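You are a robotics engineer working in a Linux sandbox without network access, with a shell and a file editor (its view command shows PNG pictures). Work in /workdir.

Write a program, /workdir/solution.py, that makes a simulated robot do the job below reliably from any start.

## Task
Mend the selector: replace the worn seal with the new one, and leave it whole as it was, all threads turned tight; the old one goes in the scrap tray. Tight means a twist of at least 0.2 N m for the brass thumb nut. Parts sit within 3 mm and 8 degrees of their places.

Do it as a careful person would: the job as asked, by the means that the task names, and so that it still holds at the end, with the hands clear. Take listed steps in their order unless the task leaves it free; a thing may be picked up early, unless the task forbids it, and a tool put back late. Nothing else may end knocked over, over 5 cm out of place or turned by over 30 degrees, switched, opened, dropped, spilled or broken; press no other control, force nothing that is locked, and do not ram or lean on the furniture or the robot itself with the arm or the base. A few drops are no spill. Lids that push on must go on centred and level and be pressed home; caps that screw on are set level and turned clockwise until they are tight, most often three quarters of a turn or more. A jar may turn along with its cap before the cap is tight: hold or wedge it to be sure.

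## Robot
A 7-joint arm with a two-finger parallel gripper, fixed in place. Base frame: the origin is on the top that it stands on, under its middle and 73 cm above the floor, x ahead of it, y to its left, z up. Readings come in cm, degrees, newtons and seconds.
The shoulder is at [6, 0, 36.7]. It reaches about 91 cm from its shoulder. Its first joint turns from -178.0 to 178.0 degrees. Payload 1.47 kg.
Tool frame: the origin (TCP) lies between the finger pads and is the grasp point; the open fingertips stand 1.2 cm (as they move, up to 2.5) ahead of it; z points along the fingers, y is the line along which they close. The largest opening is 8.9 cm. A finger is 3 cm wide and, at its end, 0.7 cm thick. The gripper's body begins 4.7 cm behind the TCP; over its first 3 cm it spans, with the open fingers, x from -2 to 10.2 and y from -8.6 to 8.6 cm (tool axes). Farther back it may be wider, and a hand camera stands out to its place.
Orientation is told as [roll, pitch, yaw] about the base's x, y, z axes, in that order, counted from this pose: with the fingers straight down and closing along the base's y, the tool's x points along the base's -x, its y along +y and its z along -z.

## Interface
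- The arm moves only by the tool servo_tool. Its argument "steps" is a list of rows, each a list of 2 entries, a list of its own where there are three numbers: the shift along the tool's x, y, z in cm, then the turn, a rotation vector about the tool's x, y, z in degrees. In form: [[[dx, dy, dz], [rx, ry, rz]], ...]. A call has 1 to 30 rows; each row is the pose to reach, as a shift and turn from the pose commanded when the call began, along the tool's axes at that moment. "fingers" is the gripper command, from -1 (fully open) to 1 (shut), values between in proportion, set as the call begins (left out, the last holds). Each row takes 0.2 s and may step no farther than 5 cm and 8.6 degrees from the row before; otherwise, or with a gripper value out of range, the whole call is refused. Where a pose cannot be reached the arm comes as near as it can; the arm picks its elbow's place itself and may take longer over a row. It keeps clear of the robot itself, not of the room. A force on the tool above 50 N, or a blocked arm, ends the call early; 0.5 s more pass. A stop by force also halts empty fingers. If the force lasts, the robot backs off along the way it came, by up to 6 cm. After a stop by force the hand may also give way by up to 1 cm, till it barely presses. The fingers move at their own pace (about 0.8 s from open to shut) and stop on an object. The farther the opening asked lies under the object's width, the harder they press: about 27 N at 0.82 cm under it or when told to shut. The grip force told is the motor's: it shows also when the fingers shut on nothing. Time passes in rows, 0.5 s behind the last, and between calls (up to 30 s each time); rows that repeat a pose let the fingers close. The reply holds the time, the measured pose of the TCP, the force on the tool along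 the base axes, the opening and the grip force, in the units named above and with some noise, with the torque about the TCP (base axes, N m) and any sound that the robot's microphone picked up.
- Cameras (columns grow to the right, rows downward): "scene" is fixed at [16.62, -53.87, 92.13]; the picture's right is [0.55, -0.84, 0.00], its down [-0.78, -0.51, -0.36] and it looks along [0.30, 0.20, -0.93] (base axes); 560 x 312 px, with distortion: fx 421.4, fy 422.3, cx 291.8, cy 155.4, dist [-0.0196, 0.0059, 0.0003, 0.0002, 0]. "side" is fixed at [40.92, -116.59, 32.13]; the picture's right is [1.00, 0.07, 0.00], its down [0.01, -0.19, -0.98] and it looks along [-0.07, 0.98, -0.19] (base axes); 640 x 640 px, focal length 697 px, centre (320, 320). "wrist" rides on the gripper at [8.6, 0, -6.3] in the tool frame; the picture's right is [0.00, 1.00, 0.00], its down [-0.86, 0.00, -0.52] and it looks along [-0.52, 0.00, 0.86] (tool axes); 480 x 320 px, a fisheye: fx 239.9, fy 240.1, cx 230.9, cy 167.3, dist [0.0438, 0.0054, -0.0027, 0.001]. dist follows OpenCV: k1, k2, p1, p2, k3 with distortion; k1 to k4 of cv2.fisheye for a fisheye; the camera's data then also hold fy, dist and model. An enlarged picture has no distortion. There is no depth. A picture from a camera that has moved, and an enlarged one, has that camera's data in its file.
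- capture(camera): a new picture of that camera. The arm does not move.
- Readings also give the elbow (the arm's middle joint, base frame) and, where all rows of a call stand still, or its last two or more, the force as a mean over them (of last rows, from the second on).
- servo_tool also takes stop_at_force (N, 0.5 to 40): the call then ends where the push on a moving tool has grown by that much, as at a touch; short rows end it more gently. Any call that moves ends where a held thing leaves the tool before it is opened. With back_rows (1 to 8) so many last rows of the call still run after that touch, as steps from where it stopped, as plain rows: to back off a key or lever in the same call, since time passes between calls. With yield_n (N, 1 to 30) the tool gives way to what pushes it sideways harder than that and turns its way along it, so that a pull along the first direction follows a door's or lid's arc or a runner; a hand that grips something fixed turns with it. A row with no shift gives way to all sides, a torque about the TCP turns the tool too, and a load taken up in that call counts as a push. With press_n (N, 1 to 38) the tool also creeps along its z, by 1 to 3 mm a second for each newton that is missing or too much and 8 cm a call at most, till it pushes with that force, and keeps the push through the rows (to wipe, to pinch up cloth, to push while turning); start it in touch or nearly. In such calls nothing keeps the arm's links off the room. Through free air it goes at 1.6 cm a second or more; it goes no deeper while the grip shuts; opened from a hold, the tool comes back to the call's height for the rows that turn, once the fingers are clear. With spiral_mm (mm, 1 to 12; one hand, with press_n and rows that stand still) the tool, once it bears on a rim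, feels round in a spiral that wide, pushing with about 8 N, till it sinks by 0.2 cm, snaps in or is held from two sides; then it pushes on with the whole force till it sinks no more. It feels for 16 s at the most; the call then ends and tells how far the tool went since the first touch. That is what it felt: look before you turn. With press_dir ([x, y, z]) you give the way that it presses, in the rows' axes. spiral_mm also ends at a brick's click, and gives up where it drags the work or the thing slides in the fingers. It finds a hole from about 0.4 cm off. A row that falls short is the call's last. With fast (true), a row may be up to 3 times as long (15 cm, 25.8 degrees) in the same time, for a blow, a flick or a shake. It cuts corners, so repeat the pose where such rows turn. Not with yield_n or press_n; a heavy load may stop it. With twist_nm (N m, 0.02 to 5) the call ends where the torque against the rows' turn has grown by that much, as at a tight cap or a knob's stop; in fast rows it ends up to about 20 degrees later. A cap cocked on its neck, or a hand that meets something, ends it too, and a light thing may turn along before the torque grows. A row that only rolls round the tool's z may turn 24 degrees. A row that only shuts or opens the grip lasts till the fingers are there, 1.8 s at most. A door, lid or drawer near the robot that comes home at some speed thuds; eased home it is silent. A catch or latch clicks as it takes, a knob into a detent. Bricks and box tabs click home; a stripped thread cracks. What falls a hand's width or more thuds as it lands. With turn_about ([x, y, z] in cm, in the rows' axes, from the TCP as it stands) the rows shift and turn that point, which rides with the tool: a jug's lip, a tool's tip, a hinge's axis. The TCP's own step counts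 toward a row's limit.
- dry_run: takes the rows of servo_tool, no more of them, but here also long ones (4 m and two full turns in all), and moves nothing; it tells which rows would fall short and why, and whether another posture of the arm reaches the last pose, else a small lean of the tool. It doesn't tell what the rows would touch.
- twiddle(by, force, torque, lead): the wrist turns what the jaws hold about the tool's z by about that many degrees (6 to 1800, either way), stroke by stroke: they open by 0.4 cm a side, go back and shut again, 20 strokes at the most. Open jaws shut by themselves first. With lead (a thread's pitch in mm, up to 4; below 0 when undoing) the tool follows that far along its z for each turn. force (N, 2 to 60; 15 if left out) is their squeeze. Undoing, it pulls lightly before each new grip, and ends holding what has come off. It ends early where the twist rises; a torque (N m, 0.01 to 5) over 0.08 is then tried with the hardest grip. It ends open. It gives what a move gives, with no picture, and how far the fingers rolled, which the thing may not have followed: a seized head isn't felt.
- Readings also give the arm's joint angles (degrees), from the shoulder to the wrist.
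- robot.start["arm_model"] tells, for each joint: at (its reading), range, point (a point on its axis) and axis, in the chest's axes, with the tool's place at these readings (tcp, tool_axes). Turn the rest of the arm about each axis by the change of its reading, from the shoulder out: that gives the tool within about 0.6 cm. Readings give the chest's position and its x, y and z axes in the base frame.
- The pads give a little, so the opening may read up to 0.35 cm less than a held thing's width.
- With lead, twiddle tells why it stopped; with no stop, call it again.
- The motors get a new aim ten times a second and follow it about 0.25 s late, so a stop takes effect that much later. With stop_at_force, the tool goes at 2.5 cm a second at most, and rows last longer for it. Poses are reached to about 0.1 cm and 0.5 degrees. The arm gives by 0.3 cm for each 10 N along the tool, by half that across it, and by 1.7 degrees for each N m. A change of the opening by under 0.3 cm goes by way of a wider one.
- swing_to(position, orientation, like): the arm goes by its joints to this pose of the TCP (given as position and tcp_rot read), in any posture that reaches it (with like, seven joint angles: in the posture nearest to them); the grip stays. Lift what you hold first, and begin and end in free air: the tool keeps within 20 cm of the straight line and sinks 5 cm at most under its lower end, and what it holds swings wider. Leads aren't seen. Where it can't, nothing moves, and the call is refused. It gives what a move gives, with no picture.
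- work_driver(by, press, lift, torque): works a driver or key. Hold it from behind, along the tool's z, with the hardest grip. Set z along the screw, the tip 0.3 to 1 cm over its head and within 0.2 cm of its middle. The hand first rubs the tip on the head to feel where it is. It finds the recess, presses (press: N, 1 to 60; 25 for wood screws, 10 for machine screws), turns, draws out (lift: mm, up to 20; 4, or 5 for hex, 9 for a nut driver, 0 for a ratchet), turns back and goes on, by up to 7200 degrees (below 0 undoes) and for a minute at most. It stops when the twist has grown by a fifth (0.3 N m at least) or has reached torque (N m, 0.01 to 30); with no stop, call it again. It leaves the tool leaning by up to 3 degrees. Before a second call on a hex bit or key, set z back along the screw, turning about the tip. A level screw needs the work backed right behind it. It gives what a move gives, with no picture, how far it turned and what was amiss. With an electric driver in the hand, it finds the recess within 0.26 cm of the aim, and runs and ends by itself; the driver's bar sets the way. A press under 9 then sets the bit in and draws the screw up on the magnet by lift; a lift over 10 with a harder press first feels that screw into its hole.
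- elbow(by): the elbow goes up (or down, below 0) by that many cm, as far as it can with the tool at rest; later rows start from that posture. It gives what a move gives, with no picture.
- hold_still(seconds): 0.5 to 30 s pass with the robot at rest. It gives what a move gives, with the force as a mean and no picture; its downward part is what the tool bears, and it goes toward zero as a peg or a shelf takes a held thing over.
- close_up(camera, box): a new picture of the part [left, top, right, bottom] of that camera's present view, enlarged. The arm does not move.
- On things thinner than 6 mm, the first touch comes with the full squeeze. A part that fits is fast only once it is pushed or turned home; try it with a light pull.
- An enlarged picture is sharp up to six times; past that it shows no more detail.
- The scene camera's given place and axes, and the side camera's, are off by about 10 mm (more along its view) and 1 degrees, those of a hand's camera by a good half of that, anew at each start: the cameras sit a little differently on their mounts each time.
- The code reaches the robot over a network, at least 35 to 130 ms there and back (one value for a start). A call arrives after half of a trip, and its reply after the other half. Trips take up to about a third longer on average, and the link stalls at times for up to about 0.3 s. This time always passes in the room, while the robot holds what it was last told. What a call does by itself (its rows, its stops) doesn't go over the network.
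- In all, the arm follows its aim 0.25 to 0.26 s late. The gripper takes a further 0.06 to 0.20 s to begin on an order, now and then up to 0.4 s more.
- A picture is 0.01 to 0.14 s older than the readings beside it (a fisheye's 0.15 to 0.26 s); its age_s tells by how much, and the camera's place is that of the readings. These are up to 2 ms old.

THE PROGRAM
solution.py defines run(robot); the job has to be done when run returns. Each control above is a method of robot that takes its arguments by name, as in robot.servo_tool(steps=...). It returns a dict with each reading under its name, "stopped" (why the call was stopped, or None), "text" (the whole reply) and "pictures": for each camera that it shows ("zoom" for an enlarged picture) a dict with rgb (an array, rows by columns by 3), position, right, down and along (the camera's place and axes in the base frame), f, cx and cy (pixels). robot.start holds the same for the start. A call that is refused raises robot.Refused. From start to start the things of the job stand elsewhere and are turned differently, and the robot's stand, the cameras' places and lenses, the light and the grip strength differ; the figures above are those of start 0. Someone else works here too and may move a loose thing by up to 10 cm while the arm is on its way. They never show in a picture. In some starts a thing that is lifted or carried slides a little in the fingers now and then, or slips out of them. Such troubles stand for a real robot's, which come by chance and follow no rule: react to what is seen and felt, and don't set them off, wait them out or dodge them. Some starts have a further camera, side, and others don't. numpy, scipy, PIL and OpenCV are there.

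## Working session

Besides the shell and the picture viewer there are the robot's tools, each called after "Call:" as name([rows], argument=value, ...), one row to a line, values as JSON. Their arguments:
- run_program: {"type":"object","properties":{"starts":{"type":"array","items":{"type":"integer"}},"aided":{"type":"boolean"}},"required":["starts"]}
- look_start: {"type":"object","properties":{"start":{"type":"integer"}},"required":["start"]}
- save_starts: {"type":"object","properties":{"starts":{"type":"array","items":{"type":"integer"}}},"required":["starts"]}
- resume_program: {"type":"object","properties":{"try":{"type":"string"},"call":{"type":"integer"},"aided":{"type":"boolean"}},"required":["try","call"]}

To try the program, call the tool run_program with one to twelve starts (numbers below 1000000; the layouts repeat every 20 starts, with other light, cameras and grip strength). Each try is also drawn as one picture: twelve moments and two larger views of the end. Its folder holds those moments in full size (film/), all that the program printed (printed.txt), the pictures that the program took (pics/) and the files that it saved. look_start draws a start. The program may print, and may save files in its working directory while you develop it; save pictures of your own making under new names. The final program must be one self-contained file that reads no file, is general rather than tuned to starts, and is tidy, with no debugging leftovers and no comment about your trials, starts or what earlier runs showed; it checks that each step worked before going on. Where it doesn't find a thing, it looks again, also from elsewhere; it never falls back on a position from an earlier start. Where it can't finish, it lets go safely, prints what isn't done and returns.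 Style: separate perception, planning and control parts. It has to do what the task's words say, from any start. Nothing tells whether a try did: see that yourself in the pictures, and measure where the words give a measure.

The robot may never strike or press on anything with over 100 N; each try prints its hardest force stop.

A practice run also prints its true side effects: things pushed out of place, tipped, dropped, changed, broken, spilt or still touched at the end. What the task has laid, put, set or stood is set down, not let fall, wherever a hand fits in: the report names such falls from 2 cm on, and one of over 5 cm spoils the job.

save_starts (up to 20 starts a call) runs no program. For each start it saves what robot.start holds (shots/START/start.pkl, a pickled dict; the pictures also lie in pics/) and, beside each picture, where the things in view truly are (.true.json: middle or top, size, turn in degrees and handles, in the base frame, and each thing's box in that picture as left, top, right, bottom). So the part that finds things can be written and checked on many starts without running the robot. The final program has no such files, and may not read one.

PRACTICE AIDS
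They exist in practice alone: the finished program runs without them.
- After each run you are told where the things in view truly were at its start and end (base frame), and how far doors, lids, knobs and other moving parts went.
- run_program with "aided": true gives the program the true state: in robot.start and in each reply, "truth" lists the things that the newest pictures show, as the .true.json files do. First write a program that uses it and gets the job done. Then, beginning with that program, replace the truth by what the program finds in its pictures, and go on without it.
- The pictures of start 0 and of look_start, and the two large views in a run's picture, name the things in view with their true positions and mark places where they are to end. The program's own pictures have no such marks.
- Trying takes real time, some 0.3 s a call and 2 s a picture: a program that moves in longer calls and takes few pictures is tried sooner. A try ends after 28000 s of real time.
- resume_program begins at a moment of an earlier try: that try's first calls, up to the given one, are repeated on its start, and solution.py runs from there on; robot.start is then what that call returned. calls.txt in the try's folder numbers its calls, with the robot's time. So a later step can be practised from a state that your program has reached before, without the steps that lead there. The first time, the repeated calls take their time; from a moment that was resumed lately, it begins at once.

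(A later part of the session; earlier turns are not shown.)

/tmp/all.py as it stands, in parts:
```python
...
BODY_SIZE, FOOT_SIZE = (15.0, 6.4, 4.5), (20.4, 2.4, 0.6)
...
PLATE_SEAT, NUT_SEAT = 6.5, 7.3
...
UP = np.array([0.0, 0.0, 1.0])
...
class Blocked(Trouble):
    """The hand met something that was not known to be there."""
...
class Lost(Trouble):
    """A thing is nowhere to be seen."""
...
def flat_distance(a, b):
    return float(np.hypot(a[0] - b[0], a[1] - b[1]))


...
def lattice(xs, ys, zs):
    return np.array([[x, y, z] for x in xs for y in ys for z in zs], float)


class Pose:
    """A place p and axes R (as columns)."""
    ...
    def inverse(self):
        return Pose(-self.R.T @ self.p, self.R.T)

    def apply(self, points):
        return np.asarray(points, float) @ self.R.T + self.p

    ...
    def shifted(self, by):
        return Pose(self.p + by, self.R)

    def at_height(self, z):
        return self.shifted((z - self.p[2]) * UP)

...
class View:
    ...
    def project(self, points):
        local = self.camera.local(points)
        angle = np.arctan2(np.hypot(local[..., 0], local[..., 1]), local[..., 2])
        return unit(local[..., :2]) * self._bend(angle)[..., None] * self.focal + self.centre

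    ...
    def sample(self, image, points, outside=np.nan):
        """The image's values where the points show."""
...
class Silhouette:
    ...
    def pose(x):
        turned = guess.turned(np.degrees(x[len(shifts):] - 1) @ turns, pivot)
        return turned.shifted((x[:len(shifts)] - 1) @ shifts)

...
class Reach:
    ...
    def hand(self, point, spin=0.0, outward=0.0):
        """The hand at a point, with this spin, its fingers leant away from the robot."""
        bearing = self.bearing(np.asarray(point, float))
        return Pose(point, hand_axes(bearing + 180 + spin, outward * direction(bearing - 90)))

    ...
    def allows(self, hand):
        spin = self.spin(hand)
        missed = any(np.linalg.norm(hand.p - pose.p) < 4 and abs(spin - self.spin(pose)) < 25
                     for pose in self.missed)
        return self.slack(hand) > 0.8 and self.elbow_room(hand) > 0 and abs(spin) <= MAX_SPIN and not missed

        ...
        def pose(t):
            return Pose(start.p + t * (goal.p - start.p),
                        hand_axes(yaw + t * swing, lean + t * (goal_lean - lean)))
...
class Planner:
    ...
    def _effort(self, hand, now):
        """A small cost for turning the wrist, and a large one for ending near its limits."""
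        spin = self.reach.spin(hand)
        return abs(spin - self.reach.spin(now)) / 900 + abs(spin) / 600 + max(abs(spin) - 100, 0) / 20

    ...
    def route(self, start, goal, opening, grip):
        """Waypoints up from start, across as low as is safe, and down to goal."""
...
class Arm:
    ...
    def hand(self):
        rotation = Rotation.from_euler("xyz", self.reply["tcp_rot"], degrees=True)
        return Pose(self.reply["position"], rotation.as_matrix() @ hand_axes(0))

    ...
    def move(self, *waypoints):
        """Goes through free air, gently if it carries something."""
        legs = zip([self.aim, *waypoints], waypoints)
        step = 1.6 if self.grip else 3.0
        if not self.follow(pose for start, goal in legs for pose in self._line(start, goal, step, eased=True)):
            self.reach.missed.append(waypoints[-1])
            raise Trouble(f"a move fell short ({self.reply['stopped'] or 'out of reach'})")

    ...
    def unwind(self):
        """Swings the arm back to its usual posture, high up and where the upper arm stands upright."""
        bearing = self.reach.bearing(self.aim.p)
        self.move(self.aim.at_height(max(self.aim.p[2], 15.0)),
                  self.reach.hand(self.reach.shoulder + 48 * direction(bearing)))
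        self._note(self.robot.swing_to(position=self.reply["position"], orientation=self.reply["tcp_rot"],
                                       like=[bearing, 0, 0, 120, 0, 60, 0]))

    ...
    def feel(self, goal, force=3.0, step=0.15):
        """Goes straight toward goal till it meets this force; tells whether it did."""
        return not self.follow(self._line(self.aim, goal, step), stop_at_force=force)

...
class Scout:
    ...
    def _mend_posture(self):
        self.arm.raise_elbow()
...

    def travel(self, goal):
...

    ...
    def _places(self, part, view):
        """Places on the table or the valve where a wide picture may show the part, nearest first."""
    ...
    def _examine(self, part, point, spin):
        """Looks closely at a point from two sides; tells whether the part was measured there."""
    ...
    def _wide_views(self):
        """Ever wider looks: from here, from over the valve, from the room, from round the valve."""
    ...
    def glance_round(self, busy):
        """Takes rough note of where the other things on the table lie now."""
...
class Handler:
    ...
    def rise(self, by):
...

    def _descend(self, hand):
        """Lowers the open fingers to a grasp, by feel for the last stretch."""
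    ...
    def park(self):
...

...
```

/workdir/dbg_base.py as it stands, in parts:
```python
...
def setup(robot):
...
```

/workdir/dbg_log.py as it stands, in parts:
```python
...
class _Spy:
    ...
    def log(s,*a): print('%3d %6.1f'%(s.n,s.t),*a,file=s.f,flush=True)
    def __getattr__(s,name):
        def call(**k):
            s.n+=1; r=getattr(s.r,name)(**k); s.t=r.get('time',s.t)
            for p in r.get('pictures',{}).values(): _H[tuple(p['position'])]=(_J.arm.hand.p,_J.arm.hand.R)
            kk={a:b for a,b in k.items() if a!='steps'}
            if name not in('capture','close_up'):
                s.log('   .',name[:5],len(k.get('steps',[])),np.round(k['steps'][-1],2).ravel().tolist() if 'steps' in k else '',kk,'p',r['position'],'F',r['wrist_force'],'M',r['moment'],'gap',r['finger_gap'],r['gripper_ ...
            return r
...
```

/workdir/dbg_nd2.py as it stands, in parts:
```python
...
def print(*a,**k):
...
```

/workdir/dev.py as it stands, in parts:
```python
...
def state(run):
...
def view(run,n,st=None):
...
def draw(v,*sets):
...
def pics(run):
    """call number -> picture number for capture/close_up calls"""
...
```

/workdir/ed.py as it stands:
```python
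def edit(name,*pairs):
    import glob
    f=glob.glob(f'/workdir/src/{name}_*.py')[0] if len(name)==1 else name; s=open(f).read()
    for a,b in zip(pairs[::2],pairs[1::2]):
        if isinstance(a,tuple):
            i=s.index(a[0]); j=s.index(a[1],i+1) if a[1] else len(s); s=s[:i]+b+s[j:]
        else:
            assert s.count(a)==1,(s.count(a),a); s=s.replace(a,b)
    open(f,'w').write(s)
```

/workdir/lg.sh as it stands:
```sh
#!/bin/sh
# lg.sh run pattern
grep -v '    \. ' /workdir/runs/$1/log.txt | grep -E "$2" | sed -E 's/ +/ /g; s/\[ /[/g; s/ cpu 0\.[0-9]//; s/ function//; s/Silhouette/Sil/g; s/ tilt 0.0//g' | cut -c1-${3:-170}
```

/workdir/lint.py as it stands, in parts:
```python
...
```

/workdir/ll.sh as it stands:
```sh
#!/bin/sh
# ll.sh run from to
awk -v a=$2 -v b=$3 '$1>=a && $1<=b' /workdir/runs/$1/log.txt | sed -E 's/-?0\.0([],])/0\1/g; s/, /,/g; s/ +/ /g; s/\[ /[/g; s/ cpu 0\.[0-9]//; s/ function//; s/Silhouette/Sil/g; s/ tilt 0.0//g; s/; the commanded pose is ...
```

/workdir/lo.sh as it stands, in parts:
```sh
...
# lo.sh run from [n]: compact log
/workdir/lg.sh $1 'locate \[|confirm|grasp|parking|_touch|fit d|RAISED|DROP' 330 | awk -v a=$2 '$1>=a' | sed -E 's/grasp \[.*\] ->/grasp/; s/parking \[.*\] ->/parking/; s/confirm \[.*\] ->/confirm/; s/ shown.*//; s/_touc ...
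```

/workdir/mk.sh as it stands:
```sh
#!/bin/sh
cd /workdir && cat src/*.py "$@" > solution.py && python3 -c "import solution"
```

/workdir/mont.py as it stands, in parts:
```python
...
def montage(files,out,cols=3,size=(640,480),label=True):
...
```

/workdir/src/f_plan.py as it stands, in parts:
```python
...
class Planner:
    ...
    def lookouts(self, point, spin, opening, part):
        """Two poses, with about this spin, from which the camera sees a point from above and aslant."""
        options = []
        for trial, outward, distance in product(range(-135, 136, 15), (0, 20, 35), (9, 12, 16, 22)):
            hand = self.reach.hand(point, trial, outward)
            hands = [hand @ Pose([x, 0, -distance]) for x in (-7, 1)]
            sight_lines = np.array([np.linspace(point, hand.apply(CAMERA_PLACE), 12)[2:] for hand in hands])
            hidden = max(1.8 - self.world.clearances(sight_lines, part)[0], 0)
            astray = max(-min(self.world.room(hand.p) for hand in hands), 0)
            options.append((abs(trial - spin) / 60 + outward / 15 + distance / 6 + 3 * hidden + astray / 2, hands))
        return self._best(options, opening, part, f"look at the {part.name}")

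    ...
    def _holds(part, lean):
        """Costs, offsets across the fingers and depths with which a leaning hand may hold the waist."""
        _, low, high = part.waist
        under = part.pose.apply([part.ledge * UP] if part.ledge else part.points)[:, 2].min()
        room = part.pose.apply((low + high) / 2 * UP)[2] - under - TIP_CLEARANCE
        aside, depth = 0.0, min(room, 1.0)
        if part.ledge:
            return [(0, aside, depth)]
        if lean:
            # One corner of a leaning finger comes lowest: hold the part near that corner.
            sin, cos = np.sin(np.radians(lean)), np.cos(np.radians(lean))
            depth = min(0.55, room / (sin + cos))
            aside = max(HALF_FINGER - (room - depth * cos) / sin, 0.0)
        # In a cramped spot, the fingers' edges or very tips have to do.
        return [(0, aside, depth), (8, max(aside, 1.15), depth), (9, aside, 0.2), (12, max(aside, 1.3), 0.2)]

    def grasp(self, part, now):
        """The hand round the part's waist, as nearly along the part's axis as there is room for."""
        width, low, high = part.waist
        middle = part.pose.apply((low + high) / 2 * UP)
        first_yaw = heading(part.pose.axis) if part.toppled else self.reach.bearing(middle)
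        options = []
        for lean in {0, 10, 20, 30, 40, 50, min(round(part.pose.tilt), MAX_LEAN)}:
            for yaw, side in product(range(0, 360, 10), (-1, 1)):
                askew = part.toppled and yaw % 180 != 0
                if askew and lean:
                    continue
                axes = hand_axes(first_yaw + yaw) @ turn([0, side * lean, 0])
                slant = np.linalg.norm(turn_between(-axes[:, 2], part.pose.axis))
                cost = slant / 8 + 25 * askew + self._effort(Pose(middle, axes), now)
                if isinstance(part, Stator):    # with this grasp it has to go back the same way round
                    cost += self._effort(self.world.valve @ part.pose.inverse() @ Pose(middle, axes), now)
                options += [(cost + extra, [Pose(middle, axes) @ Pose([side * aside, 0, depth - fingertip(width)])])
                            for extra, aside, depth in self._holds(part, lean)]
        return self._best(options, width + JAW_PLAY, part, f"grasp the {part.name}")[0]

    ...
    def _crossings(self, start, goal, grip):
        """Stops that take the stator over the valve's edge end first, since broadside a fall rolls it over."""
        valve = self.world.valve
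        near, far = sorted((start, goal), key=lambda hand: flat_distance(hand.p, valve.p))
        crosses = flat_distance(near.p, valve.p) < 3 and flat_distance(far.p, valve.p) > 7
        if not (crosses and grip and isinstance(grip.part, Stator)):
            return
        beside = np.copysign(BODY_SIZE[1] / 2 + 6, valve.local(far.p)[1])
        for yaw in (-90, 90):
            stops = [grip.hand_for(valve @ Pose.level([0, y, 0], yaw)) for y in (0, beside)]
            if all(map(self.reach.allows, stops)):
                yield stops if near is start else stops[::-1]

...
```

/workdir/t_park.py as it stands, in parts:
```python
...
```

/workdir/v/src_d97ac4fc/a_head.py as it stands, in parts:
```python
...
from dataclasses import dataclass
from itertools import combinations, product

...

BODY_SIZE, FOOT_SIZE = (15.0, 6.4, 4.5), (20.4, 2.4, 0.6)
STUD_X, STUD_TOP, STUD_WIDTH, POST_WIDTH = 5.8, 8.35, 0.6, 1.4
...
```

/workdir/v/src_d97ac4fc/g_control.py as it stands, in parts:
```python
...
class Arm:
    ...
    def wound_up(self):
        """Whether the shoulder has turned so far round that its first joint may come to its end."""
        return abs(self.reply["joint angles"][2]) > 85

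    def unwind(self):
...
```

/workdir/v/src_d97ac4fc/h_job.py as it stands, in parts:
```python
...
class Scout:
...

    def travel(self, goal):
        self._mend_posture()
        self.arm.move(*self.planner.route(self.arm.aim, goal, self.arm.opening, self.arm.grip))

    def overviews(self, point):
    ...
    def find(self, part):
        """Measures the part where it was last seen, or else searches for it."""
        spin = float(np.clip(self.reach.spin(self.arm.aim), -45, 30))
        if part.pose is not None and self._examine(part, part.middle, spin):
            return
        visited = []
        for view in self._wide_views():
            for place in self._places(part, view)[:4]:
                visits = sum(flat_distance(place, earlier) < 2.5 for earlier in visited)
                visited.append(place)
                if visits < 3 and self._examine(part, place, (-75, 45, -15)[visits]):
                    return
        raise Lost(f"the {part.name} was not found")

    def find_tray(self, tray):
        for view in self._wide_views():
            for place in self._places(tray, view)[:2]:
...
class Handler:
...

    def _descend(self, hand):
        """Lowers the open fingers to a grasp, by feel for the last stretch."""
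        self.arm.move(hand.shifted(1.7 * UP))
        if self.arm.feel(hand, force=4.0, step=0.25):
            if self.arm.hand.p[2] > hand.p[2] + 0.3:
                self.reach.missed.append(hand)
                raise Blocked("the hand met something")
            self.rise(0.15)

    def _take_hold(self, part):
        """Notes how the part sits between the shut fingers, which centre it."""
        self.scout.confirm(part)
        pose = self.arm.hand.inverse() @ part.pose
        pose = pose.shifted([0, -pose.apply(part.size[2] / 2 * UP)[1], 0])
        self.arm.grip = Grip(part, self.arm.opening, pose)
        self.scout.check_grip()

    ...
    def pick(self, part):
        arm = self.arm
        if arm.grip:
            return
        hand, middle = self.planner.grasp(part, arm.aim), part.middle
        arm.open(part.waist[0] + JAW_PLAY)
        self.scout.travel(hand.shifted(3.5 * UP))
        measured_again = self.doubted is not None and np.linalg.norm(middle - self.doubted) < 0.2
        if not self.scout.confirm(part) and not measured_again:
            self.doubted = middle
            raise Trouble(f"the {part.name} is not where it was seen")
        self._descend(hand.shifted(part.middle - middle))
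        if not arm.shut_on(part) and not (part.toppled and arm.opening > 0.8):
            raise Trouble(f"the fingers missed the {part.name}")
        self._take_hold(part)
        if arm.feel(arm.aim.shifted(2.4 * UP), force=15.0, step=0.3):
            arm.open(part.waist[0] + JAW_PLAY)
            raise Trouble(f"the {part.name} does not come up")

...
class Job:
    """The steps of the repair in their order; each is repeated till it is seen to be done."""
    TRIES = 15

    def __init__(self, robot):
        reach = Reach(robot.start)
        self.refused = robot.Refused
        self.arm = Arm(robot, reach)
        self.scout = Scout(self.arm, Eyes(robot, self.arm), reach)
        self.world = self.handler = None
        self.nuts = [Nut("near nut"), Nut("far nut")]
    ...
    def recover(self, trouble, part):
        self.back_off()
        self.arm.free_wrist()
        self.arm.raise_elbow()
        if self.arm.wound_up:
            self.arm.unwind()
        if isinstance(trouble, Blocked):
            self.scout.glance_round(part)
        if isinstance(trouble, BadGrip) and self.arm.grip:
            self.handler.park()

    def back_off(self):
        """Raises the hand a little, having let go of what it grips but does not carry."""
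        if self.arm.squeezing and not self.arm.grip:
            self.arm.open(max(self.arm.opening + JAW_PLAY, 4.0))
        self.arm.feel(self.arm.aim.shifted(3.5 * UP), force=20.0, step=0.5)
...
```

```bash
cd /workdir && for r in 55 57 48; do echo == $r; grep 'out of reach\|swing' runs/061_start$r/log.txt | grep '   \. ' | sed -E 's/ +/ /g; s/F \[.*j7/j7/; s/\[[^]]*\] \{/{/; s/out of reach, approached as far as the arm can: //; s/\(1 is at the shoulder\)//; s/^ ?([0-9]+) [0-9.]+ \./\1/' | grep -v "elbow.*row 1'" | cut -c1-230 | head -14; done; ./lg.sh 061_start57 'locate \[|DROP|RAISED|grasp|parking' 300 | awk '$1>440' | sed -E 's/^([0-9]+) [0-9.]+/\1/; s/(grasp|parking) \[.*\] ->/\1/' | cut -c1-110
```

```text
== 55
553 servo 18 {} p [34.58, -15.22, 11.25] j7 175.6 ['row 15 (row 15: joint 7 at its end ; short by 1.3 cm and 7.0 degrees)'] J [35, 92, -89, 138] E 36
561 servo 20 {} p [38.51, -20.51, 13.64] j7 175.4 ['row 12 (row 12: joint 6, 7 at its end ; short by 0.4 cm and 3.0 degrees)'] J [24, 91, -93, 122] E 36
578 servo 15 {} p [31.3, -19.68, 8.59] j7 175.7 ['row 7 (row 7: joint 7 at its end ; short by 0.3 cm and 4.0 degrees)'] J [44, 80, -84, 143] E 41
584 servo 22 {} p [31.25, -19.58, 12.09] j7 -174.1 ['row 21 (row 21: joint 5, 7 at its end ; short by 0.1 cm and 4.0 degrees)'] J [25, 31, -50, 132] E 60
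585 servo 8 {'stop_at_force': 20.0} p [31.41, -19.34, 13.72] j7 -173.8 ['row 5 (row 5: joint 5, 7 at its end ; short by 0.6 cm and 1.0 degrees)'] J [30, 30, -55, 132] E 61
600 servo 18 {} p [31.14, -19.94, 8.99] j7 175.2 ['row 6 (row 6: joint 7 at its end ; short by 0.1 cm and 3.0 degrees)'] J [33, 93, -87, 135] E 35
642 servo 17 {} p [38.24, -16.18, 9.55] j7 175.5 ['row 6 (row 6: joint 7 at its end ; short by 0.2 cm and 4.0 degrees)'] J [45, 93, -89, 131] E 35
668 servo 22 {} p [37.8, -15.07, 9.04] j7 -174.2 ['row 14 (row 14: joint 5, 7 at its end ; short by 0.2 cm and 9.0 degrees)'] J [36, 47, -46, 121] E 54
669 servo 8 {'stop_at_force': 20.0} p [37.81, -14.77, 10.25] j7 -174.3 ['row 4 (row 4: joint 5, 7 at its end ; short by 0.6 cm and 0.0 degrees)'] J [38, 46, -48, 121] E 55
708 servo 19 {'press_n': 3, 'turn_about': [-0.06430624850840219, 0.017649351185480066, 2.3198306861765867]} p [47.9, -31.69, 10.65] j7 176.5 ['row 5 (row 5: joint 7 at its end ; short by 0.0 cm and 1.0 degrees)'] J [-5, 80, -75, 7
716 servo 22 {} p [47.84, -31.72, 10.52] j7 175.4 ['row 16 (row 16: joint 7 at its end ; short by 0.1 cm and 7.0 degrees)'] J [-4, 92, -90, 74] E 36
== 57
498 servo 18 {} p [43.31, -34.12, 31.9] j7 175.4 ['row 6 (row 6: joint 6, 7 at its end ; short by 0.2 cm and 8.0 degrees)'] J [-11, 62, -83, 67] E 50
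499 servo 8 {'stop_at_force': 20.0} p [43.18, -34.09, 32.7] j7 175.5 ['row 3 (row 3: joint 6, 7 at its end ; short by 0.5 cm and 0.0 degrees)'] J [-11, 61, -83, 66] E 50
532 servo 19 {} p [32.77, -13.4, 11.73] j7 175.1 ['row 15 (row 15: joint 7 at its end ; short by 1.4 cm and 9.0 degrees)'] J [40, 88, -89, 144] E 38
540 servo 21 {} p [34.53, -18.03, 13.68] j7 175.5 ['row 13 (row 13: joint 6, 7 at its end ; short by 1.0 cm and 8.0 degrees)'] J [29, 93, -94, 135] E 36
548 servo 17 {} p [32.75, -13.78, 17.34] j7 175.4 ['row 13 (row 13: joint 6, 7 at its end ; short by 1.5 cm and 9.0 degrees)'] J [38, 89, -99, 142] E 38
630 servo 19 {'press_n': 3, 'turn_about': [0.003900167159003701, -0.013834137518297212, 2.4099795254951637]} p [40.81, -31.58, 10.73] j7 175.9 ['row 7 (row 7: joint 7 at its end ; short by 0.0 cm and 6.0 degrees)'] J [1, 82, -82, 
637 servo 22 {} p [40.9, -31.41, 10.7] j7 175.6 ['row 16 (row 16: joint 7 at its end ; short by 0.1 cm and 8.0 degrees)'] J [2, 92, -90, 97] E 36
649 servo 23 {} p [41.34, -31.77, 16.07] j7 175.5 ['row 13 (row 13: joint 6, 7 at its end ; short by 0.2 cm and 11.0 degrees)'] J [1, 89, -95, 94] E 38
661 servo 23 {} p [41.35, -31.68, 16.26] j7 175.3 ['row 13 (row 13: joint 6, 7 at its end ; short by 0.2 cm and 11.0 degrees)'] J [1, 89, -95, 95] E 38
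673 servo 23 {} p [41.36, -31.6, 16.19] j7 175.4 ['row 13 (row 13: joint 6, 7 at its end ; short by 0.3 cm and 11.0 degrees)'] J [1, 89, -95, 95] E 38
685 servo 23 {} p [41.47, -31.69, 16.23] j7 175.7 ['row 12 (row 12: joint 7 at its end ; short by 0.1 cm and 3.0 degrees)'] J [1, 86, -93, 94] E 39
== 48
458 swing 0 {'position': [31.53, -40.61, 36.71], 'orientation': [0.3, -0.2, 122.1], 'like': [-57.950551994712264, 0, 0, 120, 0, 60, 0]} p [31.55, -40.64, 36.69] j7 0.8 J [-83, 1, 26, 109] E 66
520 servo 26 {} p [7.88, -14.77, 27.22] j7 -67.5 ["row 15 (row 15: the arm would meet the robot's body; short by 0.3 cm and 3.0 degrees)"] J [-76, -95, 10, 180] E 39
521 servo 8 {'stop_at_force': 20.0} p [7.87, -14.67, 29.1] j7 -67.7 ["row 5 (row 5: the arm would meet the robot's body; short by 0.3 cm and 0.0 degrees)"] J [-77, -93, 9, 176] E 41
558 servo 17 {} p [1.01, -11.34, 20.42] j7 -74.5 ["row 10 (row 10: the arm would meet the robot's body; short by 1.0 cm and 1.0 degrees)"] J [-122, -54, -11, 177] E 58
596 servo 19 {} p [6.92, -16.47, 21.34] j7 13.1 ['row 8 (row 8: joint 2, 4 at its end ; short by 1.1 cm and 1.0 degrees)'] J [-19, -116, -50, 181] E 27
448 DROP near nut {(-9,3,1):0}
448 start_nut RAISED Trouble('x')
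456 locate [[Sil Sil]] -> P([-9.028 2.905 0.069] yaw 51.5) 0.02
456 grasp P([-9.491 3.205 3.229] yaw -33.0 tilt 140.0) spin -40
462 pick RAISED Blocked('the hand met something')
481 locate [[Sil Sil]] -> P([-9.075 2.898 0.089] yaw 41.8) 0.02
481 grasp P([-9.597 3.922 2.879] yaw 117.0 tilt 180.0) spin 109
488 pick RAISED Blocked('the hand met something')
498 glance_round RAISED Trouble('a move fell short (out of reach)')
507 locate [[Sil Sil]] -> P([-9.025 2.923 0.067] yaw 43.5) 0.02
507 grasp P([-9.025 2.923 3.432] yaw 147.0 tilt 180.0) spin 140
525 DROP near nut {(-25,2,1):90}
525 start_nut RAISED Trouble('x')
532 _examine RAISED Trouble('a move fell short (out of reach)')
540 _examine RAISED Trouble('a move fell short (out of reach)')
548 _examine RAISED Trouble('a move fell short (out of reach)')
562 locate [[Sil Sil]] -> P([-24.842 2.819 1.215] yaw 71.3 tilt 90.0) 0.017
562 grasp P([-25.714 2.279 2.754] yaw 31.7 tilt 180.0) spin 22
574 start_nut RAISED BadGrip('the near nut is not held straight')
575 parking P([-16.087 1.85 2.761] yaw 60.0 tilt 180.0) spin 53 cpu 4.7
587 locate [[Sil Sil]] -> P([-15.505 2.749 1.226] yaw 98.9 tilt 90.0) 0.018
587 grasp P([-16.669 0.787 2.902] yaw 59.3 tilt 125.0) spin 54
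598 start_nut RAISED BadGrip('the near nut is not held straight')
599 parking P([-16.95 2.61 2.899] yaw 30.0 tilt 160.0) spin 22 cpu 2.2
612 locate [[Sil Sil]] -> P([-17.622 2.297 0.109] yaw 33.8) 0.018
612 grasp P([-17.622 2.297 2.898] yaw 17.7 tilt 180.0) spin 10
637 run_down RAISED Trouble('a move fell short (out of reach)')
647 locate [[Sil Sil]] -> P([-5.789 -0.013 7.909] yaw 54.0) 0.02
649 unscrew RAISED Trouble('a move fell short (out of reach)')
659 locate [[Sil Sil]] -> P([-5.808 -0.027 7.868] yaw 42.9) 0.02
661 unscrew RAISED Trouble('a move fell short (out of reach)')
671 locate [[Sil Sil]] -> P([-5.791 -0.021 7.856] yaw 34.6) 0.02
673 unscrew RAISED Trouble('a move fell short (out of reach)')
683 locate [[Sil Sil]] -> P([-5.796 -0.02 7.856] yaw 64.3) 0.02
685 unscrew RAISED Trouble('a move fell short (out of reach)')
```

```bash
cd /workdir && ./ll.sh 061_start57 637 643 130; cat > dbg_t.py <<'E'

def run(robot):
    setup(robot)
    J=lambda t:print(t,np.round(arm.reply['joint angles']).astype(int).tolist(),np.round(arm.reply['elbow']),arm.reply['position'],arm.reply['time'])
    J('start')
    try: arm.unwind()
    except Exception as e: print(repr(e)[:400])
    J('after'); print(arm.reply['text'][:300])
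E
./mk.sh dbg_base.py dbg_t.py
```

```text
637 1107.0 . servo 22 [-0.04,0,0,0.02,-0.1,172.22] p [40.9,-31.41,10.7] F [0.5,-0.3,0.3] M [-0.01,-0.03,-0.02] gap 3.53 0.1 j7 175
637 1107.0 run_down RAISED Trouble('a move fell short (out of reach)')
638 1109.2 . servo 8 [-0.01,0.01,-3.5,0,0,0] {'stop_at_force': 20.0} p [40.86,-31.5,14.22] F [0.2,-0.2,-0.5] M [0,-0.01,0.06] gap 
639 1112.3 . servo 12 [0,0,0,0,0,-90] p [40.83,-31.48,14.25] F [0,-0.2,0.5] M [0,0.03,0.02] gap 3.53 0.0 j7 90.1 J [-1,68,-74,96] 
640 1114.0 . elbow 0 {'by': 30} p [40.83,-31.45,14.22] F [-0.3,0.1,-0.4] M [0,-0.02,0.01] gap 3.53 0.1 j7 125.3 ['out of reach,app
641 1116.1 . servo 7 [-6.85,-1.26,-3.45,-0.02,-0.2,11.84] p [33.99,-30.21,17.83] F [0.2,0.8,-0.5] M [0.01,-0.01,0.01] gap 3.53 0.0
642 1117.6 . servo 1 [0,0,0,0,0,0] {'fingers': -1.0} p [34.0,-30.21,17.81] F [0.2,0.2,-0.1] M [0.02,0,0] gap 8.9 0.0 j7 126.5 J [-
643 1119.2 . hold_ 0 {'seconds': 1.0} p [34.0,-30.21,17.81] F [0.2,0.1,-0.8] M [-0.01,0.03,-0.02] gap 8.9 0.1 j7 126.5 J [-24,31,-
```

Call:
resume_program(try="061_start57", call=641, aided=true)

```text
start 57: the program ran to its end; ended at 1124 s after 2 calls; force stops 0; side effects: none; picture: runs/062_start57/film.png
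truly, at the start (base frame, cm): new seal middle [35.6, -17.9, 0.6], turned -78.0 degrees; stator head middle [44.9, -35.7, 8.0], turned -45.0 degrees; brass thumb nut middle [40.8, -31.6, 8.1], turned -45.0 degrees; brass thumb nut middle [49.0, -39.8, 8.1], turned -45.0 degrees; worn seal middle [44.9, -35.7, 5.9], turned -45.0 degrees; scrap tray top [58.4, -47.5, 0.4], turned -51.0 degrees; filter cartridge middle [30.1, 21.6, 3.5], turned -45.0 degrees; filter cartridge middle [27.2, 18.7, 3.5], turned -45.0 degrees; reagent tube middle [24.4, 15.9, 3.2], turned -45.0 degrees; reagent tube middle [21.6, 13.1, 3.2], turned -45.0 degrees; leaflet middle [69.3, -18.8, 13.3], turned -27.0 degrees; pipette tip middle [18.7, 10.3, 3.0], turned -45.0 degrees; pipette tip middle [15.9, 7.4, 3.0], turned -45.0 degrees; tip module middle [23.4, 26.8, 2.1], turned -52.0 degrees
truly, at the end (base frame, cm): new seal middle [44.9, -35.7, 5.9], turned -45.0 degrees; stator head middle [45.0, -35.8, 8.0], turned -45.0 degrees; brass thumb nut middle [40.8, -31.6, 8.6], turned -42.0 degrees; brass thumb nut middle [53.3, -35.6, 0.8], turned 113.0 degrees; worn seal middle [58.5, -47.4, 1.0], turned 1.0 degrees; scrap tray top [58.4, -47.5, 0.4], turned -51.0 degrees; scrap tray middle [58.4, -47.5, 1.4], turned -51.0 degrees; leaflet middle [69.3, -18.8, 13.3], turned -27.0 degrees
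start [-24, 31, -31, 106, -159, -49, 126] [ 22. -10.  59.] [34.02, -30.18, 17.84] 1116.1
after [-54, 1, 7, 109, 0, 70, 0] [10. -4. 66.] [38.85, -35.12, 36.53] 1124.4
time: 1124.4
position: [38.85, -35.12, 36.53]
tcp_rot: [0.0, -0.2, 132.7]
wrist_force: [1.3, -0.2, -0.2]
moment: [0.0, -0.03, 0.03]
finger_gap: 3.53
gripper_force: 0.0
joint angles: [-53.5, 1.0, 6.6, 109.4, -0.1, 69.8, 0.5]
elbow: [10.14, -4.3, 65.88]
chest position: [-0.01, 0.0, 36.71]
chest axes:
```

```bash
cd /workdir; f(){ ./lg.sh $1 'locate \[|DROP|RAISED|grasp|confirm' 300 | awk -v a=$2 -v b=$3 '$1>=a && $1<=b' | sed -E 's/^([0-9]+) [0-9.]+/\1/; s/(grasp|parking|confirm) \[.*\] ->/\1/' | cut -c1-100; }; g(){ grep 'stopped\|touch\|push' runs/$1/log.txt | grep '   \. ' | awk -v a=$2 -v b=$3 '$1>=a && $1<=b' | sed -E 's/ +/ /g; s/\[[^]]*\] \{/{/; s/^ ?([0-9]+) [0-9.]+ \./\1/; s/ j7.*//' | cut -c1-200; }; echo 40; f 061_start40 590 740; g 061_start40 590 740; echo 57; g 061_start57 455 490; echo 51; ./lg.sh 061_start51 'DROP|met some' 80
```

```text
40
603 locate [[Sil Sil]] -> P([-5.807 0.033 7.264] yaw 46.5) 0.02
609 locate [[Sil Sil]] -> P([5.7 4.995 0.002] yaw 40.8) 0.02
609 grasp P([5.7 4.995 2.791] yaw -93.1 tilt 180.0) spin -100
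613 confirm False
613 pick RAISED Trouble('the far nut is not where it was seen')
621 locate [[Sil Sil]] -> P([5.699 5.006 0.009] yaw 41.7) 0.02
621 grasp P([5.699 5.006 2.799] yaw -93.1 tilt 180.0) spin -100
625 confirm False
627 pick RAISED Blocked('the hand met something')
646 locate [[Sil Sil]] -> P([5.718 5.012 0.056] yaw 49.9) 0.02
646 grasp P([5.718 5.012 2.845] yaw 86.9 tilt 180.0) spin 80
650 confirm True
652 pick RAISED Blocked('the hand met something')
671 locate [[Sil Sil]] -> P([5.711 4.988 0.05 ] yaw 40.8) 0.02
671 grasp P([6.339 5.951 2.84 ] yaw 56.9 tilt 180.0) spin 49
675 confirm True
677 pick RAISED Blocked('the hand met something')
696 locate [[Sil Sil]] -> P([5.713 5.01 0.059] yaw 39.9) 0.02
696 grasp P([5.124 6.169 3.424] yaw -63.1 tilt 180.0) spin -71
700 confirm True
702 pick RAISED Blocked('the hand met something')
721 locate [[Sil Sil]] -> P([5.69 4.991 0.018] yaw 44.2) 0.02
721 grasp P([5.102 6.15 3.382] yaw 116.9 tilt 180.0) spin 109
725 confirm True
727 pick RAISED Blocked('the hand met something')
627 servo 7 {'stop_at_force': 4.0} p [52.59, -36.35, 6.65] F [-1.1, 0.7, 0.1] M [-0.05, -0.11, -0.01] gap 5.12 3.1
652 servo 7 {'stop_at_force': 4.0} p [52.74, -36.34, 6.83] F [-2.0, 3.0, 5.8] M [0.13, 0.21, -0.06] gap 3.89 2.7
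677 servo 7 {'stop_at_force': 4.0} p [54.02, -37.36, 5.38] F [-0.4, 1.1, -0.7] M [-0.07, 0.01, -0.01] gap 3.92 0.1
702 servo 7 {'stop_at_force': 4.0} p [53.4, -35.92, 6.86] F [0.0, 0.7, 0.9] M [0.0, 0.05, 0.03] gap 3.88 0.8
727 servo 7 {'stop_at_force': 4.0} p [53.36, -35.48, 6.8] F [-1.6, 1.8, 3.3] M [0.01, 0.09, -0.04] gap 3.82 1.1
57
462 servo 7 {'stop_at_force': 4.0} p [40.6, -26.4, 4.86] F [1.6, -0.1, 0.6] M [-0.02, -0.04, 0.02] gap 3.8 0.6
488 servo 7 {'stop_at_force': 4.0} p [40.8, -25.8, 4.41] F [-3.4, 2.6, 2.6] M [-0.1, -0.01, 0.0] gap 3.93 0.1
51
127 208.0 DROP near nut {(-17,0,1):90}
243 411.2 DROP far nut {(5,15,1):0}
436 732.3 DROP near nut {(-11,-1,1):90}
486 823.1 DROP near nut {(-24,-3,1):0}
588 1005.2 pick RAISED Blocked('the hand met something')
613 1054.8 pick RAISED Blocked('the hand met something')
651 1130.1 DROP far nut {(0,12,1):180}
749 1309.2 DROP far nut {(0,0,10):0}
```

```bash
cd /workdir && ./ll.sh 061_start40 624 628 210;  ./ll.sh 061_start40 651 652 210; cat > t1.py <<'E'
from dev import *
ims=[]
for run,call in (('061_start40',609),('061_start40',650),('061_start57',456),('061_start57',486)):
    valve=state(run)[2]; P=pics(run); n=P[max(c for c in P if c<=call)]; v=view(run,n)
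    def edges(size):
        a,b,h=size; t=np.linspace(-.5,.5,40)
        return np.vstack([lattice(t*a,(-b/2,b/2),(0,h)),lattice((-a/2,a/2),t*b,(0,h))])
    ims.append(draw(v,v.project(valve.apply(edges(BODY_SIZE))),v.project(valve.apply(edges(FOOT_SIZE)))))
montage(ims,'v/t.png',4,(400,400))
E
python3 t1.py
```

```text
624 1036.3 . hold_ 0 {'seconds': 1.0} p [52.5,-36.2,6.89] F [-3.5,2.5,12.4] M [0.16,0.4,-0.07] gap 3.94 3.1 j7 84.0 J [-18,48,-23,96] E 53
625 1036.3 confirm [far nut:P([5.699 5.006 0.009] yaw 41.7)] -> False
626 1038.0 . servo 3 [0,0,1.87,0.06,0.01,0] p [52.68,-36.36,6.79] F [-11.3,12.5,42.0] M [0.63,1.44,-0.27] gap 4.32 13.8 j7 85.4 J [-18,49,-23,94] E 52
627 1039.0 . servo 7 [0,0,1.7,0,0,0] {'stop_at_force': 4.0} p [52.59,-36.35,6.65] F [-1.1,0.7,0.1] M [-0.05,-0.11,-0.01] gap 5.12 3.1 j7 86.1 row 2: the force on the tool passed its limit at 52 N (the readings 
627 1039.0 pick RAISED Blocked('the hand met something')
628 1041.2 . servo 8 [0.08,0.12,-3.5,0,0,0] {'stop_at_force': 20.0} p [52.65,-36.29,10.16] F [0.2,0.3,-0.4] M [0.01,0.02,0.01] gap 4.4 0.2 j7 86.6 J [-16,45,-25,95] E 54
651 1085.5 . servo 3 [-0.01,0.02,1.88,-0.03,0.06,0] p [52.75,-36.33,6.79] F [-13.8,10.7,40.1] M [0.57,1.41,-0.09] gap 4.27 12.8 j7 -70.9 J [-48,46,12,95] E 53
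652 1086.5 . servo 7 [0,0,1.7,0,0,0] {'stop_at_force': 4.0} p [52.74,-36.34,6.83] F [-2.0,3.0,5.8] M [0.13,0.21,-0.06] gap 3.89 2.7 j7 -70.8 row 2: the force on the tool changed by as much as was asked; the com
652 1086.5 pick RAISED Blocked('the hand met something')
```

View /workdir/v/t.png

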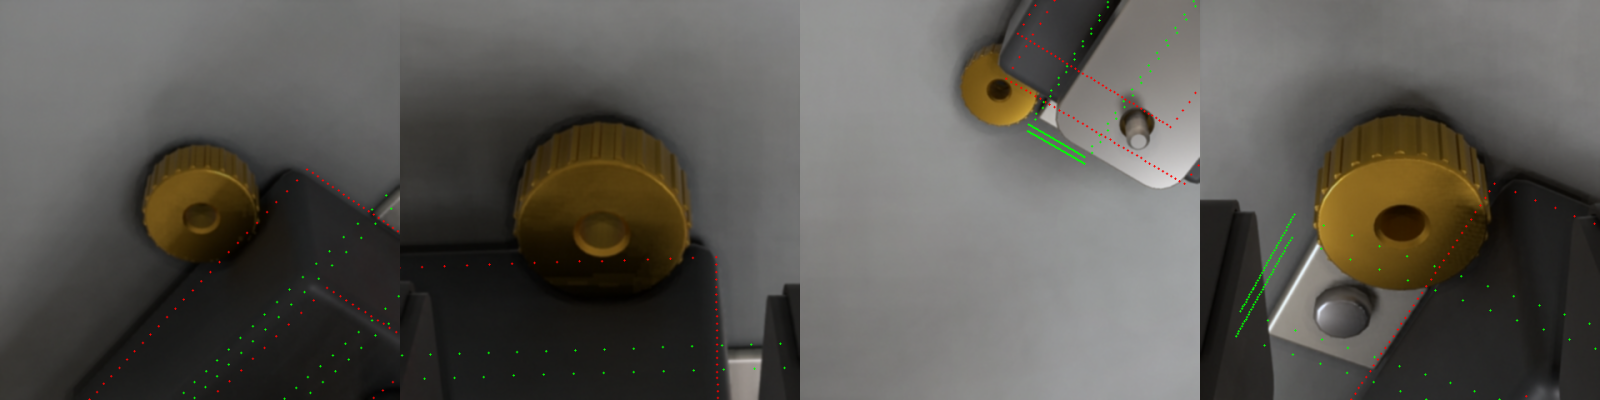

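```bash
cd /workdir && cat > t1.py <<'E'
from dev import *
V=[]
for run in ('061_start40','061_start57','061_start58'):
    valve=state(run)[2]
    for n in list(pics(run).values()):
        if glob.glob(f'runs/{run}/pics/{n:03d}_zoom.png'):
            try: v=view(run,n)
            except Exception: continue
            if abs(v.picture['position'][2]-v.camera.p[2])<2 and flat_distance(v.picture['position'],v.camera.p)<2: V.append((v,valve,np.minimum(np.hypot(*np.gradient(np.log(v.grey+8))),.15)))
print(len(V)); t=np.linspace(-.5,.5,60)
def score(P): return sum(np.nansum(v.sample(g,valve.apply(P))) for v,valve,g in V)
for name,f,us in (('y',lambda u,z:lattice(t*13,(-u,u),[z]),np.arange(3,4,.05)),('x',lambda u,z:lattice((-u,u),t*6,[z]),np.arange(7,8,.05))):
    for zs in (np.arange(-.3,.6,.1),np.arange(3.8,5.2,.1)):
        S=np.array([[score(f(u,z)) for z in zs] for u in us]); i,j=np.unravel_index(S.argmax(),S.shape); print(name,us[i],zs[j],S.max()/np.median(S))
E
python3 t1.py; ./lg.sh 061_start51 'locate \[|grasp' 300 | awk '$1>575 && $1<640' | sed -E 's/^([0-9]+) [0-9.]+/\1/; s/(grasp|parking|confirm) \[.*\] ->/\1/' | cut -c1-100;  ./ll.sh 061_start51 587 588 150; ./lg.sh 061_start56 '_examine|locate \[' 300 | awk '$1>435' | sed -E 's/^([0-9]+) [0-9.]+/\1/; s/near nut:P\([^)]*\)//' | cut -c1-100
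```

```text
367
y 3.7499999999999973 0.4000000000000001 1.4662745940016417
y 3.6999999999999975 4.2 4.210137195399762
x 7.549999999999998 0.5 1.4781485775068002
x 7.449999999999998 4.300000000000001 2.0003565257748
576 locate [[Sil Sil]] -> P([-5.786 0.015 7.267] yaw -45.1) 0.02
582 locate [[Sil Sil]] -> P([4.921 14.846 0.113] yaw -40.3) 0.018
582 grasp P([4.921 14.846 2.903] yaw -74.0 tilt 180.0) spin -100
607 locate [[Sil Sil]] -> P([4.894 14.844 0.046] yaw -40.8) 0.019
607 grasp P([4.894 14.844 2.836] yaw -34.0 tilt 180.0) spin -60
632 locate [[Sil Sil]] -> P([4.918 14.788 0.137] yaw -40.8) 0.018
632 grasp P([4.918 14.788 2.926] yaw -104.1 tilt 180.0) spin -130
587 1002.9 . servo 3 [0.04,0.01,1.81,0.03,0.01,-0.02] p [28.68,65.99,4.63] F [-0.2,-0.2,0.1] M [-0.05,-0.01,0.01] gap 3.83 0.1 j7 105.2 J [65,71,12,53
588 1005.2 . servo 7 [0,0,1.7,0,0,0] {'stop_at_force': 4.0} p [28.74,65.93,3.21] F [0.5,-1.3,1.3] M [0,-0.05,-0.01] gap 3.83 0.1 j7 105.1 row 7: the f
588 1005.2 pick RAISED Blocked('the hand met something')
439 locate [[Marks Marks]] -> P([-11.983 -10.048 0.024] yaw 171.5) 0.007
439 _examine [stator head:P([-11.983 -10.048 0.024] yaw -8.5) [29.334 -27.262 1.549] 29.393] -> True
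465 locate [[Marks Marks]] -> P([0.033 0.014 6.564] yaw 120.0) 0.005
465 _examine [stator head:P([0.033 0.014 6.564] yaw 0.0) [44.961 -28.623 7.997] 5.293] -> True
471 locate [[Sil Sil]] -> P([-19.751 2.206 0.057] yaw 52.2) 0.019
471 _examine [ [32.514 -13.09 0.825] 0.019] -> True
498 _examine [ [38.982 -21.994 10.047] 0.195] -> False
499 _examine [ [23.306 -8.53 0.775] -75] -> False
513 _examine [ [69.166 -28.022 0.775] -75] -> False
516 _examine [ [43.252 -27.114 0.775] -75] -> False
519 _examine [ [44.248 -27.869 5.275] 45] -> False
522 _examine [ [44.867 -28.339 8.075] -15] -> False
522 _examine [ [23.391 -8.515 0.775] 45] -> False
525 _examine [ [46.995 -26.993 0.775] -15] -> False
525 _examine [ [23.359 -8.646 0.775] -15] -> False
531 _examine [ [41.644 -19.09 0.775] -75] -> False
535 _examine [ [41.567 22.374 0.775] -75] -> False
550 _examine [ [48.384 -29.322 5.275] -75] -> False
553 _examine [ [52.41 -30.086 0.775] -75] -> False
559 _examine [ [71.931 -29.137 0.775] -75] -> False
576 locate [[Sil Sil]] -> P([10.2 -9.647 0.144] yaw 37.2) 0.02
576 _examine [ [45.471 -37.456 0.775] -75] -> False
579 _examine [ [43.596 -31.331 5.275] 45] -> False
582 _examine [ [42.68 -34.566 0.775] -75] -> False
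585 _examine [ [44.488 -35.154 0.775] 45] -> False
591 _examine [ [70.584 -29.429 0.775] -15] -> False
605 _examine [ [46.337 -24.028 0.775] -75] -> False
608 _examine [ [49.955 -25.653 0.775] -75] -> False
```

```bash
cd /workdir && cat > e1.py <<'E'
from ed import edit
edit('a','(15.0, 6.4, 4.5)','(15.0, 7.4, 4.5)')
edit('g',
'''        """Whether the shoulder has turned so far round that its first joint may come to its end."""
        return abs(self.reply["joint angles"][2]) > 85
''',
'''        """Whether the upper arm or the forearm has rolled so far round that a joint may come to its end."""
        upper_arm, forearm = self.reply["joint angles"][2:5:2]
        return abs(upper_arm) > 85 or abs(forearm) > 100
''')
edit('f',
'product(range(-135, 136, 15), (0, 20, 35), (9, 12, 16, 22)):','product(range(-135, 136, 15), (-35, -20, 0, 20, 35), (9, 12, 16, 22)):',
'''            options.append((abs(trial - spin) / 60 + outward / 15 + distance / 6 + 3 * hidden + astray / 2, hands))
''',
'''            cost = abs(trial - spin) / 60 + abs(outward) / 15 + distance / 6 + 3 * hidden + astray / 2
            options.append((cost, hands))
''',
'''                    cost += self._effort(self.world.valve @ part.pose.inverse() @ Pose(middle, axes), now)
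''',
'''                    at_seat = self.world.valve.at_height(PLATE_SEAT) @ part.pose.inverse() @ Pose(middle, axes)
                    cost += self._effort(at_seat, now) + 5 * (not self.reach.allows(at_seat))
''',
'BODY_SIZE[1] / 2 + 6,','BODY_SIZE[1] / 2 + 5.5,',
'''        return [(0, aside, depth), (8, max(aside, 1.15), depth), (9, aside, 0.2), (12, max(aside, 1.3), 0.2)]
''',
'''        holds = ((0, 0, depth), (3, 0.7, depth), (8, 1.15, depth), (9, 0, 0.2), (12, 1.3, 0.2))
        return [(cost, max(aside, offset), depth) for cost, offset, depth in holds]
''')
edit('h',
'''    def travel(self, goal):
        self._mend_posture()
        self.arm.move(*self.planner.route(self.arm.aim, goal, self.arm.opening, self.arm.grip))
''',
'''    def travel(self, goal, descend=True):
        """Takes the hand to a goal, or only to a safe height over it."""
        self._mend_posture()
        waypoints = self.planner.route(self.arm.aim, goal, self.arm.opening, self.arm.grip)
        self.arm.move(*(waypoints if descend else waypoints[:-1]))
''',
('        visited = []\n','        raise Lost(f"the {part.name}'),
'''        visited = []

        def visits(place):
            return sum(flat_distance(place, earlier) < 2.5 for earlier in visited)

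        for view in self._wide_views():
            for place in islice((place for place in self._places(part, view) if visits(place) < 3), 4):
                if self._examine(part, place, (-75, 45, -15)[visits(place)]):
                    return
                visited.append(place)
''',
('    def _descend(self, hand):','    def _take_hold'),
'''    def _descend(self, hand, stop_short=0.0):
        """Lowers the open fingers by feel to a grasp, or to this far over it."""
        goal = hand.shifted(stop_short * UP)
        if self.arm.feel(goal, force=4.0, step=0.4 if stop_short else 0.25):
            if self.arm.hand.p[2] > hand.p[2] + 0.3:
                self.reach.missed.append(hand)
                raise Blocked("the hand met something")
            self.rise(0.15)

''',
'''        self.scout.travel(hand.shifted(3.5 * UP))
        measured_again''',
'''        self.scout.travel(hand.shifted(3.5 * UP), descend=False)
        self._descend(hand, stop_short=3.5)
        measured_again''',
'''        if self.arm.wound_up:
            self.arm.unwind()
        if isinstance(trouble, Blocked):
            self.scout.glance_round(part)
        if isinstance(trouble, BadGrip) and self.arm.grip:
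            self.handler.park()
''',
'''        if isinstance(trouble, BadGrip) and self.arm.grip:
            self.handler.park()
        if self.arm.wound_up:
            self.arm.unwind()
        if isinstance(trouble, Blocked):
            self.scout.glance_round(part)
''','TRIES = 15','TRIES = 24')
edit('a','import combinations, product','import combinations, islice, product')
E
python3 e1.py; ./mk.sh; python3 lint.py
python3 t_park.py; sed -i "s/np.round(r\['joint angles'\]\[:4\])/np.round(r['joint angles'][:6])/" dbg_log.py
```

```text
unused run
1883 lines
0 [-16.   4.] spin 20 room 14 | [  6. -10.] spin 37 room 14 | [ -8. -10.] spin 9 room 14 yaw -2
1 [-16.   2.] spin 19 room 14 | [  4. -10.] spin 32 room 14 | [-10. -10.] spin 3 room 14 yaw -6
2 [-4. 10.] spin 14 room 8 | [14. -6.] spin 3 room 18 | [ -6. -10.] spin 10 room 14 yaw -2
3 [-14.   6.] spin 19 room 13 | [ 4. 10.] spin 18 room 11 | [-18.  -6.] spin -24 room 18 yaw -32
4 [-16.   0.] spin 26 room 14 | [ 6. 10.] spin 18 room 8 | [ -6. -10.] spin 9 room 14 yaw -2
5 [-22.   4.] spin 12 room 13 | [ 4. 10.] spin 14 room 10 | [-10. -10.] spin 2 room 14 yaw -7
6 [ -4. -10.] spin -25 room 14 | [14. -6.] spin -1 room 18 | [ 10. -14.] spin 7 room 10 yaw -9
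7 [-18.   0.] spin 19 room 13 | [  6. -10.] spin 32 room 14 | [ -8. -10.] spin 3 room 14 yaw -7
8 [-6. 10.] spin 6 room 14 | [ 2. 10.] spin 10 room 12 | [14.  6.] spin -41 room 14 yaw -37
9 [-12.  -8.] spin 9 room 16 | [14. -6.] spin 3 room 18 | [ -8. -16.] spin 19 room 8 yaw -2
10 [-14.   6.] spin 8 room 9 | [14. -6.] spin -1 room 18 | [-12. -10.] spin 4 room 14 yaw -8
11 [-16.  -0.] spin 9 room 14 | [ 2. 10.] spin -53 room 6 | [-18.  -8.] spin -11 room 16 yaw -15
12 [-2. 10.] spin 11 room 13 | [ 6. 10.] spin 14 room 12 | [  2. -10.] spin 10 room 14 yaw -3
13 [-14.   6.] spin 8 room 10 | [ 6. 10.] spin 12 room 10 | [-10. -10.] spin 4 room 14 yaw -8
14 [-14.   6.] spin 8 room 14 | [ 4. 10.] spin 11 room 12 | [  0. -12.] spin 5 room 12 yaw -8
15 [-14.   6.] spin 13 room 16 | [ 4. 10.] spin 14 room 12 | [-10. -10.] spin 3 room 14 yaw -7
16 [-14.   6.] spin 8 room 9 | [  8. -10.] spin 32 room 14 | [-12. -10.] spin 4 room 14 yaw -8
17 [-16.  -2.] spin 59 room 17 | [ 6. 10.] spin 18 room 9 | [ -6. -10.] spin 9 room 14 yaw -2
18 [-12.  -8.] spin 8 room 16 | [14. -6.] spin 3 room 18 | [  2. -12.] spin 10 room 12 yaw -2
19 [-16.   4.] spin 12 room 14 | [12.  8.] spin 16 room 16 | [ -4. -10.] spin 3 room 14 yaw -7
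```

```bash
cd /workdir && sed -i "s/^SEED=.*/SEED=0; LIMIT={'near nut':1,'far nut':1}/" dbg_nd2.py && ./mk.sh dbg_log.py dbg_nd2.py
```

```text
(no output)
```

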